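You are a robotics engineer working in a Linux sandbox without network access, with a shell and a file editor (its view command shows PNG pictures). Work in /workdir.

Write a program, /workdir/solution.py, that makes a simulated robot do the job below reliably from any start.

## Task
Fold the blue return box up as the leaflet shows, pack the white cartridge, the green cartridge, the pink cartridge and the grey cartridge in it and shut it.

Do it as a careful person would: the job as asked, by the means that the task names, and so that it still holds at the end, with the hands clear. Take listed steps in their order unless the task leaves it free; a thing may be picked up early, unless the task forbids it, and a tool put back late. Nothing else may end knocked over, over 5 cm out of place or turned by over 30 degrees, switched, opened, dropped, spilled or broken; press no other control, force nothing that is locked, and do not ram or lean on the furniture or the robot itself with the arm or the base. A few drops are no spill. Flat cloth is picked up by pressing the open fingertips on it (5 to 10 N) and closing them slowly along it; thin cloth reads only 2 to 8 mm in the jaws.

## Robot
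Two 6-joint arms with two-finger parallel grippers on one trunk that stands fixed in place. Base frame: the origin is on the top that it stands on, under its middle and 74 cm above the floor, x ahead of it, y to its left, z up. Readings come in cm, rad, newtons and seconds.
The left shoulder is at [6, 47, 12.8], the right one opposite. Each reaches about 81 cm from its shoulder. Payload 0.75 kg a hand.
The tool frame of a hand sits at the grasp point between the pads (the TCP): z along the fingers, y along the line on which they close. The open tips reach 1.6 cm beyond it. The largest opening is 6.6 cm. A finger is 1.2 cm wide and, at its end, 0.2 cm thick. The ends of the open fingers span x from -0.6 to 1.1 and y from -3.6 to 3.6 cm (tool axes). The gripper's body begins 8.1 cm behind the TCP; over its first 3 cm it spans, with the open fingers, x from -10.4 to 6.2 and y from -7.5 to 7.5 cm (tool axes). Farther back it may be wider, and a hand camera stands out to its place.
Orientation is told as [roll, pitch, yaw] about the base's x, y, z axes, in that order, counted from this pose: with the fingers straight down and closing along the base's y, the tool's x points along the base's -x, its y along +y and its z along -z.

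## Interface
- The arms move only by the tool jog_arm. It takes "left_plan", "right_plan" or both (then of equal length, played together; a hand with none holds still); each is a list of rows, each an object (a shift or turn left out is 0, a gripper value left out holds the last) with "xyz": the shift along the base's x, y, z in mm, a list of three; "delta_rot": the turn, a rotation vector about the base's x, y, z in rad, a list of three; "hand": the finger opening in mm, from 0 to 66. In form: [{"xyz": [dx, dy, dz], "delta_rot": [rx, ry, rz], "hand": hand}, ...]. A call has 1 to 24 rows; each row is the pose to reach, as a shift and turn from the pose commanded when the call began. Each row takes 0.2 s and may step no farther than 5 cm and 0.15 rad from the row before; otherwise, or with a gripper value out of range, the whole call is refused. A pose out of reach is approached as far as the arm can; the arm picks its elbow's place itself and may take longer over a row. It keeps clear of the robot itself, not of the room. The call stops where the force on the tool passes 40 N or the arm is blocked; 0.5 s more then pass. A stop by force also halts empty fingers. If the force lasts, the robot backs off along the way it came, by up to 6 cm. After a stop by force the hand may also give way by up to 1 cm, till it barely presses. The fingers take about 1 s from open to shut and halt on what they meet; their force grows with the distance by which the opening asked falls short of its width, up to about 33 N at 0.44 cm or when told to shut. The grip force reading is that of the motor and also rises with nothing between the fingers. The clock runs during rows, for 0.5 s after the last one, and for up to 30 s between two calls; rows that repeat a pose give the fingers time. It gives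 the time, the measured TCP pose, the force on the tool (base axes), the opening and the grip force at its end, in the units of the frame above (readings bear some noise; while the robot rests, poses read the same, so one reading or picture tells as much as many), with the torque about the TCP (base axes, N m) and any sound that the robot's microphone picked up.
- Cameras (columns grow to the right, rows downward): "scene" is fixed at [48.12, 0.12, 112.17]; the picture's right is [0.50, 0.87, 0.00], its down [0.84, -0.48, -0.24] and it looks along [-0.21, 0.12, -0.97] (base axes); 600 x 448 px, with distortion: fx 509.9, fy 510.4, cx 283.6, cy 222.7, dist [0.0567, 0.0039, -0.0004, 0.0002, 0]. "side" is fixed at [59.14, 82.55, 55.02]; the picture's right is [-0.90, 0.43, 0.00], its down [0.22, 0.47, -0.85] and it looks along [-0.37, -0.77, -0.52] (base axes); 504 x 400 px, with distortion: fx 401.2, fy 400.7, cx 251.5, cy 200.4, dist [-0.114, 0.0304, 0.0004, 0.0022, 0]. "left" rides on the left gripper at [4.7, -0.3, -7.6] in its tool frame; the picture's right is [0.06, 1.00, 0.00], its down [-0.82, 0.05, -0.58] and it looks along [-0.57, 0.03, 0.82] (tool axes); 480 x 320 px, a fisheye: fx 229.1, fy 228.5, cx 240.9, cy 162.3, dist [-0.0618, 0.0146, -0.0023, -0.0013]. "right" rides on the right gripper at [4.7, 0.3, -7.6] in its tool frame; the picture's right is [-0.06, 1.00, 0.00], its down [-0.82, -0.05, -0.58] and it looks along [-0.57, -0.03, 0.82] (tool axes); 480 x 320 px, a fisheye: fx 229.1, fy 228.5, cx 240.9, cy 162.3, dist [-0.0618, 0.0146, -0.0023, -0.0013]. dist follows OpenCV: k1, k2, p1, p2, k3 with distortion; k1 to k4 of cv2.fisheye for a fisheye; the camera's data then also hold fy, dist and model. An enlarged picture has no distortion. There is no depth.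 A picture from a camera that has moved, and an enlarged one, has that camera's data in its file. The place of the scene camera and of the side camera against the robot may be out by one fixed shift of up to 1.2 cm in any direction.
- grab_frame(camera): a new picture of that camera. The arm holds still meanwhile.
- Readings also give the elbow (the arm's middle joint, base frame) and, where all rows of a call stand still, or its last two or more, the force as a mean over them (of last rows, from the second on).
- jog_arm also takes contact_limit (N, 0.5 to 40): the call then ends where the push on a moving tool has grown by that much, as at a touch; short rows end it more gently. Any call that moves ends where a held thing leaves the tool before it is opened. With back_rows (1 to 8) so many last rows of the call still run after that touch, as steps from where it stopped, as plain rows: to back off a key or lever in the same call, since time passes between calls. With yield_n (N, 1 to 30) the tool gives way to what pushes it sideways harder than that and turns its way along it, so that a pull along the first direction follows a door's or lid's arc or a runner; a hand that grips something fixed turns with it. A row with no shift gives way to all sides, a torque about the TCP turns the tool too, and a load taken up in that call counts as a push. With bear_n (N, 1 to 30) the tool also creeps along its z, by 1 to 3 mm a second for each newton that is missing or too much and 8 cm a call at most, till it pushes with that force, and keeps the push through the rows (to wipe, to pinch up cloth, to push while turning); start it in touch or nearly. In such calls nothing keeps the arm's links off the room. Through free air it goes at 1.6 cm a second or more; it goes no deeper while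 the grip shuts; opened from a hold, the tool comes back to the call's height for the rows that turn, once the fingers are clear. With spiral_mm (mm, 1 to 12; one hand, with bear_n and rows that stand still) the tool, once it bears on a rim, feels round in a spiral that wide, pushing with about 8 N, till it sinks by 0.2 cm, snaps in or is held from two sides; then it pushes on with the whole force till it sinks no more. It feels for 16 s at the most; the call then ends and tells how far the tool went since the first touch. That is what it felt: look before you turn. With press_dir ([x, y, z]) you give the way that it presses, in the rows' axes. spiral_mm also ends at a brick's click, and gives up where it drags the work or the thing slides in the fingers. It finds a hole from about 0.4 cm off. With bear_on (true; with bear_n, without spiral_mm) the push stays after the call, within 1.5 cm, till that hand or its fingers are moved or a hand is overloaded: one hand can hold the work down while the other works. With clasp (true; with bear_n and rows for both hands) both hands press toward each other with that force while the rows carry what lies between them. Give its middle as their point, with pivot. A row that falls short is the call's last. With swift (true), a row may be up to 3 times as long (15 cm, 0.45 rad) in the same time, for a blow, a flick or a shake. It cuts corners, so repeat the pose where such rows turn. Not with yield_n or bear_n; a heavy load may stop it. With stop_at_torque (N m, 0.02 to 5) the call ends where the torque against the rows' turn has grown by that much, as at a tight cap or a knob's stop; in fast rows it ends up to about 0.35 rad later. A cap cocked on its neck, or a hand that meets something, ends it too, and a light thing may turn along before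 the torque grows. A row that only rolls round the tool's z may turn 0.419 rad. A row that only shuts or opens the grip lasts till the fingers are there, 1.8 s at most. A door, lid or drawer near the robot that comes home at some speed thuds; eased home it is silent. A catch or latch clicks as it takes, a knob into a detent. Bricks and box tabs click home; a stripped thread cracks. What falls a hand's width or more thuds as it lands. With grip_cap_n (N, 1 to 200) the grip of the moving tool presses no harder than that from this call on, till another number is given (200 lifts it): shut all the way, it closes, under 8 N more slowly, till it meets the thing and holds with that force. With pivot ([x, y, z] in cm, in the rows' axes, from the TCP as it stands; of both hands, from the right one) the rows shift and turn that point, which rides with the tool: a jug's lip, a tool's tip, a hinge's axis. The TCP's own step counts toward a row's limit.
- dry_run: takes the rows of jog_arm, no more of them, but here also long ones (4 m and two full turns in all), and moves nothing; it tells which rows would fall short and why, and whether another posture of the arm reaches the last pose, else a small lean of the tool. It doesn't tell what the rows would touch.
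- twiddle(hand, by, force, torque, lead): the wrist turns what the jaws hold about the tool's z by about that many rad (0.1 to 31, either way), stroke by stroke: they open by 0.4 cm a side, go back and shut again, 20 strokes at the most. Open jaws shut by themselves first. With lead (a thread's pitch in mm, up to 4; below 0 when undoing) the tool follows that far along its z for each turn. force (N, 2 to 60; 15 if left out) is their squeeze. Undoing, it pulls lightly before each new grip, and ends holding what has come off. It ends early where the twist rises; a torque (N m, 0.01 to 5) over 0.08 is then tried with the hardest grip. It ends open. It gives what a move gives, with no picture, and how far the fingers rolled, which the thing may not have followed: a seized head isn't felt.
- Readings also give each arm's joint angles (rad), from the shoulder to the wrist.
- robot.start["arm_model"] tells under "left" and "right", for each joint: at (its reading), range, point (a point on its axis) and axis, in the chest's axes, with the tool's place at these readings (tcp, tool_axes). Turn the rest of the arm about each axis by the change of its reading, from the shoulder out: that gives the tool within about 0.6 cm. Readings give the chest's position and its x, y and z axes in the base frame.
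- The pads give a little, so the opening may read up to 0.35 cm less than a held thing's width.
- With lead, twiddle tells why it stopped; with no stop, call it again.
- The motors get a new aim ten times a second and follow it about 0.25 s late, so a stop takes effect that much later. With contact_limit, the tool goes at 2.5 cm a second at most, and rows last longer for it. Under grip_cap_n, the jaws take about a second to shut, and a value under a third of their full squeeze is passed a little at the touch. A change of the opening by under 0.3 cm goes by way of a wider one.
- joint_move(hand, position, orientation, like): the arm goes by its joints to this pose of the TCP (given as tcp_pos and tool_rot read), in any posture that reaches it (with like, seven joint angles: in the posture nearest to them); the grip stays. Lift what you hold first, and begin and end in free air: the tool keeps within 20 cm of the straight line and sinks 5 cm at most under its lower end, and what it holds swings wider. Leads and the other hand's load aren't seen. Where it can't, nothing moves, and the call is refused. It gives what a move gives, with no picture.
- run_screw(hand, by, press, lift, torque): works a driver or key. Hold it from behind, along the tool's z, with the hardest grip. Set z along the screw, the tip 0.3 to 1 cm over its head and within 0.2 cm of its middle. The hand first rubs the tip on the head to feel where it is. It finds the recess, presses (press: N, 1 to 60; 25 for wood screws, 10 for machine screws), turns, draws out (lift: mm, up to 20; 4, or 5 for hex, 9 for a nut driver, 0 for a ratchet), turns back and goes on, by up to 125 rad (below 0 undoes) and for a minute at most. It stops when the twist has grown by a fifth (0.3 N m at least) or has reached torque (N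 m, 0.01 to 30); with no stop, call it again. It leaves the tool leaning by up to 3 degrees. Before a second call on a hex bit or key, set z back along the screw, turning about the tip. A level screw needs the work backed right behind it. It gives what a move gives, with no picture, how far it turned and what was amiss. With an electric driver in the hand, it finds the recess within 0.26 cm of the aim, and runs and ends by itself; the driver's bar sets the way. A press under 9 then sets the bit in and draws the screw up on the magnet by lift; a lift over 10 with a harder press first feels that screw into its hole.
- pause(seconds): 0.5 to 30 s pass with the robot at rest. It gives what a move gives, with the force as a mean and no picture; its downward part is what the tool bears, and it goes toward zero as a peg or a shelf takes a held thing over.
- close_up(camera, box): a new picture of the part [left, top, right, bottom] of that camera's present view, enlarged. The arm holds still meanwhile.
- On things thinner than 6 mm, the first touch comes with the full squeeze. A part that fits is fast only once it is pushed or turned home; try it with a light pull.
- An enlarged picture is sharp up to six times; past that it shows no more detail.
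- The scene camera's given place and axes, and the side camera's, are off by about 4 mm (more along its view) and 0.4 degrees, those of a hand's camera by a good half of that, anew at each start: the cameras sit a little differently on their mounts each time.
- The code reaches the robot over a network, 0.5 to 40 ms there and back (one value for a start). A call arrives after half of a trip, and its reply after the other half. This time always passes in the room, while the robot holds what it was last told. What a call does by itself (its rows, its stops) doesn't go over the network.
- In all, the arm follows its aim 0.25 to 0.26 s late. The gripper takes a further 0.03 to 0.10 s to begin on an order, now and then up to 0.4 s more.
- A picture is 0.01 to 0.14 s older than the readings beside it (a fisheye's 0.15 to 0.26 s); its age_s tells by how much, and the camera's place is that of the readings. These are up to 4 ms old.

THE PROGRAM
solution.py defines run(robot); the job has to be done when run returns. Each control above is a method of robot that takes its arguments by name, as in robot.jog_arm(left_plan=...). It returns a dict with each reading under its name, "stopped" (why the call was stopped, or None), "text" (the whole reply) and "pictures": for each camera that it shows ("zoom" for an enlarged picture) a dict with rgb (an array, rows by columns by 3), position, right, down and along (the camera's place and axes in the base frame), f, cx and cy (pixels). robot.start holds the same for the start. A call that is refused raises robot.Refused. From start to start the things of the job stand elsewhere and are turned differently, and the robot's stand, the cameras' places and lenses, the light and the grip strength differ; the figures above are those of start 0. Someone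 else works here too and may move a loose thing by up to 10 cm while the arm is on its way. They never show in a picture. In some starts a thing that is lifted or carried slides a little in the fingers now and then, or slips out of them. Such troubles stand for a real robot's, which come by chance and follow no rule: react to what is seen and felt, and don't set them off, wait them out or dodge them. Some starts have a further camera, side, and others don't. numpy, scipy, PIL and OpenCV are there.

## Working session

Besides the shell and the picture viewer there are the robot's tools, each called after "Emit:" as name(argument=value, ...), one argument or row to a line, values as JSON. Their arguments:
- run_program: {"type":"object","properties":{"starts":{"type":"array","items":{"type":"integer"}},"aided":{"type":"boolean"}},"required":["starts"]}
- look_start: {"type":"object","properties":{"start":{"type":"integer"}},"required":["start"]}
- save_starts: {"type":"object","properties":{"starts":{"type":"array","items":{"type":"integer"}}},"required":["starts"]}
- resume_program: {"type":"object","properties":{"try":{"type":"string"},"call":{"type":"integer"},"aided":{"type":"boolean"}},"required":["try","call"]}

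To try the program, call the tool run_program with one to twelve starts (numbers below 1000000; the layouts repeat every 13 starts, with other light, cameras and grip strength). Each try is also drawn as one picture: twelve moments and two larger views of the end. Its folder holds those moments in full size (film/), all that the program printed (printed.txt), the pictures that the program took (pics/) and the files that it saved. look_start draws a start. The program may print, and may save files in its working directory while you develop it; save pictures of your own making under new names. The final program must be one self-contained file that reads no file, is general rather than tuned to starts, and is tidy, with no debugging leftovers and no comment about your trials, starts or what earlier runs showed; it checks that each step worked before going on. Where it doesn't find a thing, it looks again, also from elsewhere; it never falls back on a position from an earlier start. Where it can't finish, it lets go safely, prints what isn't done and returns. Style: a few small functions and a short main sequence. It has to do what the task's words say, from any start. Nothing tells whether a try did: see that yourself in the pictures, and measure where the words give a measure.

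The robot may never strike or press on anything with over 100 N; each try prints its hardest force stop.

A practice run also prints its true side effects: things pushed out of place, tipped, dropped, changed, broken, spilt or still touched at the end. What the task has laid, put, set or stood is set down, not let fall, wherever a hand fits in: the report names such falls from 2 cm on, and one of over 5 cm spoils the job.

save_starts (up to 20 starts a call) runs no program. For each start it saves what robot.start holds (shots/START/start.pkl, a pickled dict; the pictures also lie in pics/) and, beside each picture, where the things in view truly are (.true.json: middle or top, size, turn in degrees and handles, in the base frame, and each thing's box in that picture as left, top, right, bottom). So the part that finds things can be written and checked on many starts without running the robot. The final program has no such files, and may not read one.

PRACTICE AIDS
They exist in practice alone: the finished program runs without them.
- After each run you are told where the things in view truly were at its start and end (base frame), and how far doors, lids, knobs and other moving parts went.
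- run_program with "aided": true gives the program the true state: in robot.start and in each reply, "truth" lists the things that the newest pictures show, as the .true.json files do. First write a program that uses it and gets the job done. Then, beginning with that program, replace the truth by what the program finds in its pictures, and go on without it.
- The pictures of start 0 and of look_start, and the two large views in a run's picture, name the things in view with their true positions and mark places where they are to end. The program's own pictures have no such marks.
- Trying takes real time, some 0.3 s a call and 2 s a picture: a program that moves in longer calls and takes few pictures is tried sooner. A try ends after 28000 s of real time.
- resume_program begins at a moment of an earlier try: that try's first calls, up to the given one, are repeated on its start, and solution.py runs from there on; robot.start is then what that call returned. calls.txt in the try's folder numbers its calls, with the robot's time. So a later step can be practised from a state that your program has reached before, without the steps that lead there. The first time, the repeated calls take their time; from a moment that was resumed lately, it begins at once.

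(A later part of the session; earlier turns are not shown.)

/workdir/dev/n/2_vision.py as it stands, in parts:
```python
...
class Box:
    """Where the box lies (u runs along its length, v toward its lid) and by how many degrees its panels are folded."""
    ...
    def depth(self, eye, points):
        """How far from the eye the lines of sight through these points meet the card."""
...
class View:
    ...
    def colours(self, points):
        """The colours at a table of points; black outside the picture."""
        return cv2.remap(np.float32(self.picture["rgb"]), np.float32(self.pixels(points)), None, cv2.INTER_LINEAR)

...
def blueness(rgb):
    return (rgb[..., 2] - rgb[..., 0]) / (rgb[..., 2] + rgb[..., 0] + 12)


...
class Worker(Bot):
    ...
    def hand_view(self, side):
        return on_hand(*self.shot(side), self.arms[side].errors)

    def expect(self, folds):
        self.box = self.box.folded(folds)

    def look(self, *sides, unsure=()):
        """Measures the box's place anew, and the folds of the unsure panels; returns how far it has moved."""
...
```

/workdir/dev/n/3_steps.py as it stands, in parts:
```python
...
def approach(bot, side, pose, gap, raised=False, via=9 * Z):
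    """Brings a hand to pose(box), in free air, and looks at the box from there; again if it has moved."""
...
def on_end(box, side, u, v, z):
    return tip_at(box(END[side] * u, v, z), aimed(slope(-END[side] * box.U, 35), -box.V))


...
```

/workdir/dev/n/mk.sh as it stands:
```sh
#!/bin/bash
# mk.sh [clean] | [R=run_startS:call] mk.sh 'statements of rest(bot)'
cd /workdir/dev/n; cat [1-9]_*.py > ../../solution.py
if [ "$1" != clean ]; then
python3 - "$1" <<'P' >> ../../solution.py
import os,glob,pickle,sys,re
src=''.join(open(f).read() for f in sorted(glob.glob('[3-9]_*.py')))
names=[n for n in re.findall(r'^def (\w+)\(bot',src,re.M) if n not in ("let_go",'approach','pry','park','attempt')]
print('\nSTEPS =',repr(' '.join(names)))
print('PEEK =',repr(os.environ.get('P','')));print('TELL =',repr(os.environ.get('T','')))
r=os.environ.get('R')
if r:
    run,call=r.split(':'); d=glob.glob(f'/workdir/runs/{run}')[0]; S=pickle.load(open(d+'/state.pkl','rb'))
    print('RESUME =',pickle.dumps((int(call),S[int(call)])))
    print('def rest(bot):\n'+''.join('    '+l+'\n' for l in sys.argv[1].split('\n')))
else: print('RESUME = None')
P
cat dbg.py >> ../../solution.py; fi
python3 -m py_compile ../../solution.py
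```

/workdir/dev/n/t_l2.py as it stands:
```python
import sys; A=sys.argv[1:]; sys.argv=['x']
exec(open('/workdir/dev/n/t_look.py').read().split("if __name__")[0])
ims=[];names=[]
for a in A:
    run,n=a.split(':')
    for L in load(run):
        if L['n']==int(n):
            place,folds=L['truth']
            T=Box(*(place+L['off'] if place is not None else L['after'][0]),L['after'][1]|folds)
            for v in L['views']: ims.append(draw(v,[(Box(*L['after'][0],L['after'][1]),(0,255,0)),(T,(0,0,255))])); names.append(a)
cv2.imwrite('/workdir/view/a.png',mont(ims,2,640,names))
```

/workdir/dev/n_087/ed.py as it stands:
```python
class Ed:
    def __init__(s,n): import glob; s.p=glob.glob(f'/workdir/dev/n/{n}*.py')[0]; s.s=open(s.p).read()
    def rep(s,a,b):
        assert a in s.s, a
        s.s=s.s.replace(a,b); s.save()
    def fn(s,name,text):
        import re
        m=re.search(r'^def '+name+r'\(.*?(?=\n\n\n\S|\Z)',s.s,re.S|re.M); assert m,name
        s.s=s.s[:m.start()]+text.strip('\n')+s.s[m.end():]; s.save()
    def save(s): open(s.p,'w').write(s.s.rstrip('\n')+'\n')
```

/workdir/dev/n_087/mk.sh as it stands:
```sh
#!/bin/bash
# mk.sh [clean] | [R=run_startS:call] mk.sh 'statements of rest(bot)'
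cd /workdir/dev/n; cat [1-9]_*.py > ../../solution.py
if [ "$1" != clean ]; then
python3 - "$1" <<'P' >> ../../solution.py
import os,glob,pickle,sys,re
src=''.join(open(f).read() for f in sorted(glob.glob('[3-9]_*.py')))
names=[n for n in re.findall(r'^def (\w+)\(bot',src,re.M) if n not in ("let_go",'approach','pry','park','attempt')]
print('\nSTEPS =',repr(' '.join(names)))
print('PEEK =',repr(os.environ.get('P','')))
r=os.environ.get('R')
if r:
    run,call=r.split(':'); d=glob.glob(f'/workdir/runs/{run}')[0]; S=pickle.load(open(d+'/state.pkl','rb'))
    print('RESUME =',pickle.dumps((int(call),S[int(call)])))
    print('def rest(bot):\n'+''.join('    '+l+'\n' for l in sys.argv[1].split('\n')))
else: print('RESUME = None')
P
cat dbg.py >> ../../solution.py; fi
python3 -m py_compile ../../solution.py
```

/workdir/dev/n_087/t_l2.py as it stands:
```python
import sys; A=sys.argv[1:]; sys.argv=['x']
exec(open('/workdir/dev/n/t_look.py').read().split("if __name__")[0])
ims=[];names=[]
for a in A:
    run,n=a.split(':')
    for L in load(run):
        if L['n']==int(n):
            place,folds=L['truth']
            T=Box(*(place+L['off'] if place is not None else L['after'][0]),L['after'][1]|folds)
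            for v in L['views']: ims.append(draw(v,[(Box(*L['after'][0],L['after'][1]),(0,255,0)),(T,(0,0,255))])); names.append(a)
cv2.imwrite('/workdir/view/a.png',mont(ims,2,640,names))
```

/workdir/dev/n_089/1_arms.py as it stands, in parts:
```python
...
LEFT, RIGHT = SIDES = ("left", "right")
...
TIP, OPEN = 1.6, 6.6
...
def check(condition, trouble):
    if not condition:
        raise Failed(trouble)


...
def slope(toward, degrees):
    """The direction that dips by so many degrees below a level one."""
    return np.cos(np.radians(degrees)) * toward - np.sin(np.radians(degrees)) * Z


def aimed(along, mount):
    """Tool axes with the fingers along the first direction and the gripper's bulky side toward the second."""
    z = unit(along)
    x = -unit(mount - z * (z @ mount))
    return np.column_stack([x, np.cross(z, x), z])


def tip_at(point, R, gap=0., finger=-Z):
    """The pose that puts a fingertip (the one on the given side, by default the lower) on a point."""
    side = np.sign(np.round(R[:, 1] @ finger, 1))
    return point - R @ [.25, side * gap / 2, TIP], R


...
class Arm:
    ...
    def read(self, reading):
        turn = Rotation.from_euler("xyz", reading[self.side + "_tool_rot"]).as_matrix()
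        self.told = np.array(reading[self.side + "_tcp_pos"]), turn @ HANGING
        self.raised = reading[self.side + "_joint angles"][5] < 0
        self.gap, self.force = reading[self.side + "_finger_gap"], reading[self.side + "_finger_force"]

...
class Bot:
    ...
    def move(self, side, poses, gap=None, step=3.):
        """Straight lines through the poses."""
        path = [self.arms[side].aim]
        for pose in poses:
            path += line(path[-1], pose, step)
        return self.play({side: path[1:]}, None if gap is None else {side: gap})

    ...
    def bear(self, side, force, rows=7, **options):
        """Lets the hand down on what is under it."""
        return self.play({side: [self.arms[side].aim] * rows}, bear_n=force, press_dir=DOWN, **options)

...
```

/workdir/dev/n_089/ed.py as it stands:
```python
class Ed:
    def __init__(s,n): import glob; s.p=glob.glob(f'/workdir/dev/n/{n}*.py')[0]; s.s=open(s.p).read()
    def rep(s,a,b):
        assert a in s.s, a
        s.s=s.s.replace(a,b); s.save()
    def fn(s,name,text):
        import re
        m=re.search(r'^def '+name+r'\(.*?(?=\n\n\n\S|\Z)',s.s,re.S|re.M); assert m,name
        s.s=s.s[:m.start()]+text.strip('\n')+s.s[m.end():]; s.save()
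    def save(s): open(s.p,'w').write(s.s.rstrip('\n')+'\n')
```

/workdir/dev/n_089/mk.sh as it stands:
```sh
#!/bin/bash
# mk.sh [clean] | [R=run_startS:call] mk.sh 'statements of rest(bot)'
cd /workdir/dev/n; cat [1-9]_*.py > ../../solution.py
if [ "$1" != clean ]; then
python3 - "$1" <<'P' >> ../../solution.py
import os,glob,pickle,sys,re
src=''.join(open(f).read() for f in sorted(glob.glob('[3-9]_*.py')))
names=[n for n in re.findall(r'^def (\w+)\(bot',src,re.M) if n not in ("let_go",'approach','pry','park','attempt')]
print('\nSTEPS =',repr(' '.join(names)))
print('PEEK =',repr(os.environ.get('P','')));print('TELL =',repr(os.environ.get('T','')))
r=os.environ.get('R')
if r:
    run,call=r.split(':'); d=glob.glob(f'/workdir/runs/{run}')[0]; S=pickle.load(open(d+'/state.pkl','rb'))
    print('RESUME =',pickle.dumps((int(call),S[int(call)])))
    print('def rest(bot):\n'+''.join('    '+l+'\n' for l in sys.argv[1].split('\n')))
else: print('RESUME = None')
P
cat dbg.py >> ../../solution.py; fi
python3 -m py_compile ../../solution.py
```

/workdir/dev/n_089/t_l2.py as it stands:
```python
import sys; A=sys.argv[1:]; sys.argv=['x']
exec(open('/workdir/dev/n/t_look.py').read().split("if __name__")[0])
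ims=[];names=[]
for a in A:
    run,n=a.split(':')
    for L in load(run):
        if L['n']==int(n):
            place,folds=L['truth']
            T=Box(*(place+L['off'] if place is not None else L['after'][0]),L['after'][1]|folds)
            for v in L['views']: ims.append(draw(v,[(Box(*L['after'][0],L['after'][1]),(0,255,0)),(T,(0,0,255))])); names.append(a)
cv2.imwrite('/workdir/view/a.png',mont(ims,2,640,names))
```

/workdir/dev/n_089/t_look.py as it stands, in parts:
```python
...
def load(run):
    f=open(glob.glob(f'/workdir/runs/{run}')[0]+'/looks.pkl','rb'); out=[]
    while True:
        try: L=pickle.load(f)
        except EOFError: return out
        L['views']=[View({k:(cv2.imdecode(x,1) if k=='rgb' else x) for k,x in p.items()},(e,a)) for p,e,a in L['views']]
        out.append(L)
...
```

Emit:
resume_program(
  try="089_start17",
  call=741,
  aided=true,
)

```text
start 17: the program ran to its end; ended at 1115 s after 117 calls; force stops 0; side effects: none; picture: runs/091_start17/film.png
truly, at the start (base frame, cm): blue return box middle [24.5, -1.9, 0.2], turned 71.0 degrees; white cartridge middle [17.7, 34.9, 1.5], turned -85.0 degrees; blue return box inside top [24.1, -1.8, 0.3], turned 71.0 degrees; green cartridge middle [24.4, 35.1, 1.5], turned -91.0 degrees; pink cartridge middle [31.1, 35.3, 1.5], turned -85.0 degrees; grey cartridge middle [37.8, 35.5, 1.5], turned -91.0 degrees; small filter tray middle [27.7, 35.2, 0.6], turned -88.0 degrees; blue return box left front ear middle [29.1, -17.8, 0.2], turned to -0.0 degrees (shut 90.0, open 0.0); blue return box right inner wall middle [31.4, 17.8, 0.2], turned to 0.0 degrees (shut 90.0, open 0.0); blue return box left inner wall middle [17.5, -21.7, 0.2], turned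 to 0.0 degrees (shut 90.0, open 0.0); blue return box left wall top middle [18.7, -18.4, 0.2], turned to 0.0 degrees (shut 90.0, open 0.0); blue return box right wall top middle [30.3, 14.6, 0.2], turned to 0.0 degrees (shut 90.0, open 0.0); blue return box left outer wall middle [19.8, -15.1, 0.2], turned to 0.0 degrees (shut 90.0, open 0.0); blue return box right back ear middle [19.8, 14.0, 0.2], turned to 0.0 degrees (shut 90.0, open 0.0); blue return box right outer wall middle [29.1, 11.3, 0.2], turned to 0.0 degrees (shut 90.0, open 0.0)
truly, at the end (base frame, cm): blue return box middle [26.1, -3.2, 0.2], turned 85.0 degrees; white cartridge middle [23.0, -7.5, 1.4], turned -5.0 degrees; blue return box inside top [25.7, -3.2, 0.3], turned 85.0 degrees; green cartridge middle [23.5, -1.0, 1.4], turned -5.0 degrees; pink cartridge middle [28.4, -5.1, 1.4], turned -4.0 degrees; grey cartridge middle [28.9, 1.4, 1.4], turned -3.0 degrees; blue return box right wall top middle [27.1, 7.3, 6.4], turned to 92.4 degrees (shut 90.0, open 0.0); blue return box left wall top middle [25.1, -13.7, 6.4], turned to 93.7 degrees (shut 90.0, open 0.0); blue return box right front ear middle [30.8, 6.9, 3.2], turned to 89.6 degrees (shut 90.0, open 0.0); blue return box right outer wall middle [27.2, 7.6, 3.3], turned to 89.6 degrees (shut 90.0, open 0.0); blue return box right inner wall middle [27.1, 6.9, 3.3], turned to 87.0 degrees (shut 90.0, open 0.0); blue return box right lid wing middle [27.1, 5.9, 3.9], turned to 103.2 degrees (shut 90.0, open 0.0); blue return box left front ear middle [28.8, -14.0, 3.2], turned to 89.6 degrees (shut 90.0, open 0.0); blue return box left lid wing middle [25.3, -12.6, 3.9], turned to 96.3 degrees (shut 90.0, open 0.0); blue return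 box left outer wall middle [25.1, -14.0, 3.3], turned to 89.6 degrees (shut 90.0, open 0.0); blue return box left inner wall middle [25.2, -13.3, 3.3], turned to 85.7 degrees (shut 90.0, open 0.0)
truly, parts that move: blue return box left front ear turns from 90 (shut) to 0 (open) degrees: -0 at the start, -0 to 90.1 on the way, 89.6 at the end; blue return box right inner wall turns from 90 (shut) to 0 (open) degrees: 0 at the start, 0 to 87 on the way, 87 at the end; blue return box left inner wall turns from 90 (shut) to 0 (open) degrees: 0 at the start, 0 to 85.7 on the way, 85.7 at the end; blue return box left wall top turns from 90 (shut) to 0 (open) degrees: 0 at the start, 0 to 93.7 on the way, 93.7 at the end; blue return box right wall top turns from 90 (shut) to 0 (open) degrees: 0 at the start, 0 to 92.5 on the way, 92.4 at the end; blue return box left outer wall turns from 90 (shut) to 0 (open) degrees: 0 at the start, 0 to 90.4 on the way, 89.6 at the end; blue return box right back ear turns from 90 (shut) to 0 (open) degrees: 0 at the start, 0 to 0 on the way, 0 at the end; blue return box right outer wall turns from 90 (shut) to 0 (open) degrees: 0 at the start, 0 to 89.6 on the way, 89.6 at the end
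Trying again: the lid does not stay down.
Trying again: the lid does not stay down.
calls 858
```

```bash
cd /workdir/dev/n; ./lg.sh 091_start17
```

```text
742 >> shut[] t 967
742 >> tuck_in[] t 967
742 >> turn_lid[36] t 967
748 >> look_at_tuck[] t 976
753 look lr [28.3 -3.7 87.6] err [0.2 -0.6 -0.4] be+=90 B=93/91 L=35/35 fe+=90 F=90/91 i+=90/87 o+=90/90 t+=90/92 be-=90 fe-=90 o-=90 t-=90/94 i-=90 w-=94/96 w+=170/172 T
760 >> push_tuck[] t 997
760 >> look_at_tuck[] t 997
765 look lr [27.6 -3.6 87] err [0.2 -0.4 0] L=39/39 T=109/111
765 >> turn_lid[54] t 999
766 >> push_tuck[] t 1004
766 >> look_at_tuck[] t 1004
771 look lr [27.4 -3.4 86.3] err [0.1 -0.3 -0.7] L=51/49
772 lag [-0.7 -0.8 0.2] r tip [5.2 -5.3 9.9] F [21 14 2] gap 0.0
772 >> look_at_tuck[] t 1014
777 look lr [27.1 -3.3 85.2] T=111/114
777 >> turn_lid[73] t 1016
778 lag [-0.8 -0.8 -0] r tip [5 -5.9 7.8] F [3 -3 0] gap 0.0
779 >> turn_lid[76] t 1026
780 >> look_at_tuck[] t 1027
785 look lr [27 -3.1 85] L=74/73 T=110/102
785 >> leave_lid[] t 1029
787 look [27.1 -2.9 84.8] fe-=90/90
795 look r [27.2 -3.1 84.7] o-=90/90 i-=90/86
795 >> press_end['right', -3.5, 7] t 1041
801 bear 7 r tip [-9.3 -4.1 6.7] F [0 -2 13] gap 0.0
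802 lag [0 0.3 -1.2] l tip [14.7 -3.1 7.6] F [10 -6 -7] gap 1.98
803 lag [-0 0.2 -1.2] l tip [19.6 -3.3 12.7] F [9 -5 -4] gap 1.98
809 look lr [26.8 -3.3 84.3] L=77/78 be-=90/90 w+=92/103
809 >> press_lid[] t 1059
811 look [26.9 -3.1 84.4] err [0.3 0.2 -0.6]
816 look r [26.9 -3.5 84.5] err [0.2 -0.3 -0.5]
818 bear 8 r tip [-0 -4.2 6.4] F [1 -2 13] gap 0.0
824 look rl [26.3 -3.2 84.3] err [-0.3 0.1 -0.7] B=90 L=84/91 fe+=90/90 T=90
824 FAILED press_lid the lid does not stay down
824 >> press_lid[] t 1078
826 look [26.2 -3.1 84.4] err [-0.4 0.2 -0.6] SUP 88.0 T=90/89
830 look r [26.6 -2.6 84.1] err [-0.1 0.7 -0.9]
832 bear 8 r tip [0.2 -3.9 6.5] F [2 -0 11] gap 0.0
838 look rl [26.4 -3 84.4] err [-0.4 0 -0.6]
838 FAILED press_lid the lid does not stay down
838 >> press_lid[] t 1094
840 look [26.5 -2.4 84.4] err [-0.3 0.7 -0.6]
847 look r [26.4 -2 84.6] err [-0.3 1 -0.4]
849 bear 8 r tip [0.2 -3.7 6.5] F [2 -0 12] gap 0.0
855 look rl [26.5 -2.9 84.4] 
858 tuck [26.8 -2.9 85] tilt 0 B L T F 90 84 90 90 r,off [-10.4 -1.7] pinch [19.7 10.8 -5.6] lagL [0.2 0.4 -0.7] lagR [-0.1 -0.3 0.7]
```

```bash
cd /workdir/dev/n; python3 t_l2.py 091_start17:824 091_start17:809
```

```text
(no output)
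```

View /workdir/view/a.png

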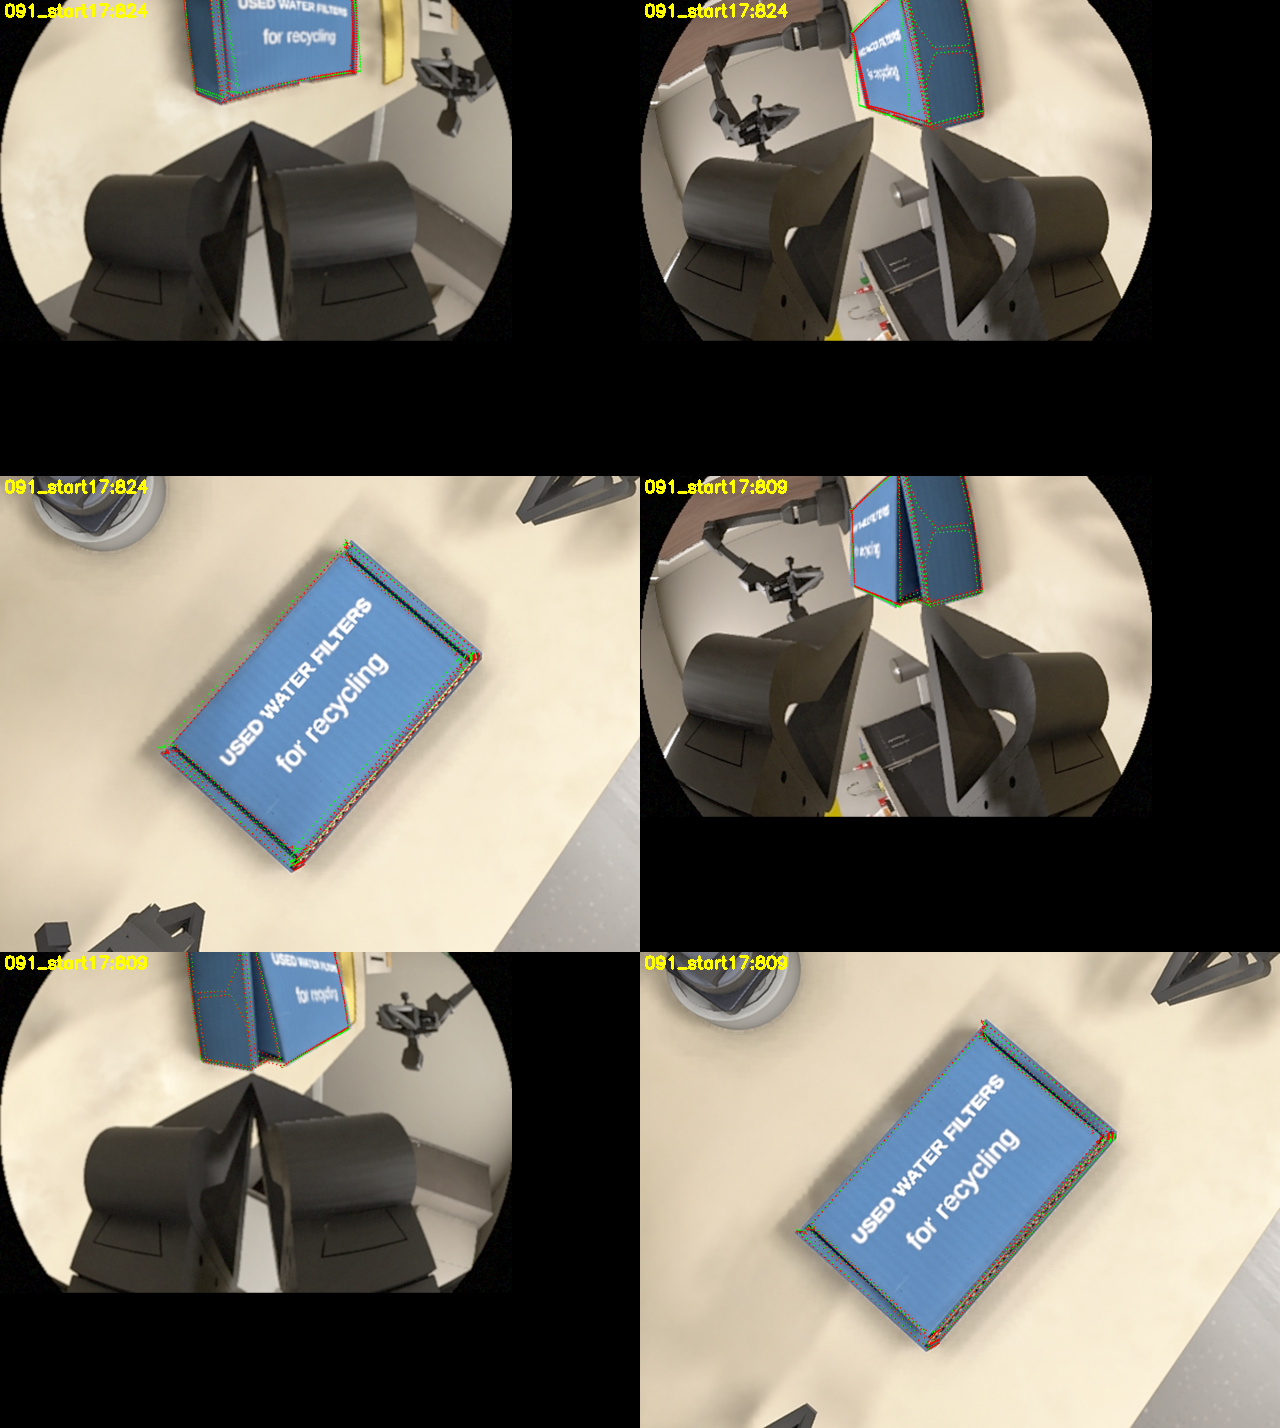

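```bash
cd /workdir/dev/n; python3 - <<'E'
from ed import Ed
e=Ed('3_')
e.fn('press_lid','''
def press_lid(bot):
    """Presses the lid down on the walls, and looks along it for blue where a lid that had sprung up would be."""
    def pose(box, z):
        return tip_at(box(0, -4, z), aimed(slope(box.U, 55), -box.V))
    box = approach(bot, RIGHT, lambda box: pose(box, 13), 0, via=3 * Z)
    bot.move(RIGHT, [pose(box, 10)], step=1)
    bot.bear(RIGHT, 8, 24)
    bot.move(RIGHT, [pose(box, 13), on_end(box, RIGHT, 15, -3.5, 13), on_end(box, RIGHT, 19, -3.5, 6)], OPEN)
    bot.expect({"back": 90, "lid": 90, "tuck": 90})
    bot.look()
    above = np.array([[bot.box(u, -5.5, 7.9) for u in range(2, 9)]])
    check(np.median(blueness(bot.hand_view(RIGHT).colours(above))) < .2, "the lid does not stay down")
''')
E
cat > t_shut.py <<'E'
import sys; A=sys.argv[1:]; sys.argv=['x']
exec(open('/workdir/dev/n/t_look.py').read().split("if __name__")[0])
for r in ('091_start17','089_start18','089_start25','089_start16'):
  for L in load(r):
    if L['step'].startswith(('leave_lid','press_lid')) and len(L['views'])==3:
        b=Box(*L['after'][0],L['after'][1]|{'lid':90,'back':90,'tuck':90})
        for v in L['views'][:2]:
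            P=np.array([b(u,-5.5,7.9) for u in range(-8,9,2)]); free=np.isinf(b.depth(v.eye,P-.5*Z))
            print(r,L['n'],L['truth'][1].get('lid'),((v.eye-b.origin)@b.R).round(),blueness(v.colours(P[None]))[0][free])
E
python3 t_shut.py | head -24; T="roll_end['left']" ./mk.sh
```

```text
091_start17 809 77.5 [29. -1. 16.] [0.42]
091_start17 809 77.5 [-26.   1.  19.] []
091_start17 824 90.9 [-20.  -0.  26.] []
091_start17 824 90.9 [29. -1. 16.] [-0.14]
091_start17 838 90.9 [-19.   0.  26.] []
091_start17 838 90.9 [29. -1. 16.] [-0.14]
091_start17 855 90.9 [-19.   1.  26.] []
091_start17 855 90.9 [29. -1. 16.] [-0.14]
089_start18 802 None [29. -1. 16.] [0.32]
089_start18 802 None [-25.   1.  18.] []
089_start18 818 None [-20.   0.  25.] []
089_start18 818 None [29. -0. 16.] [-0.15]
089_start18 832 None [-20.  -0.  25.] []
089_start18 832 None [29. -0. 16.] [-0.12]
089_start18 846 None [-20.   0.  25.] []
089_start18 846 None [29. -0. 16.] [-0.1]
089_start25 759 None [30.  0. 16.] [0.46]
089_start25 759 None [-26.   2.  18.] []
089_start25 776 None [-20.   1.  26.] []
089_start25 776 None [30.  0. 17.] [-0.04]
089_start25 791 None [-20.   1.  26.] []
089_start25 791 None [30.  0. 17.] [-0.03]
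089_start25 809 None [-20.   1.  26.] []
089_start25 809 None [30.  0. 17.] [-0.04]
```

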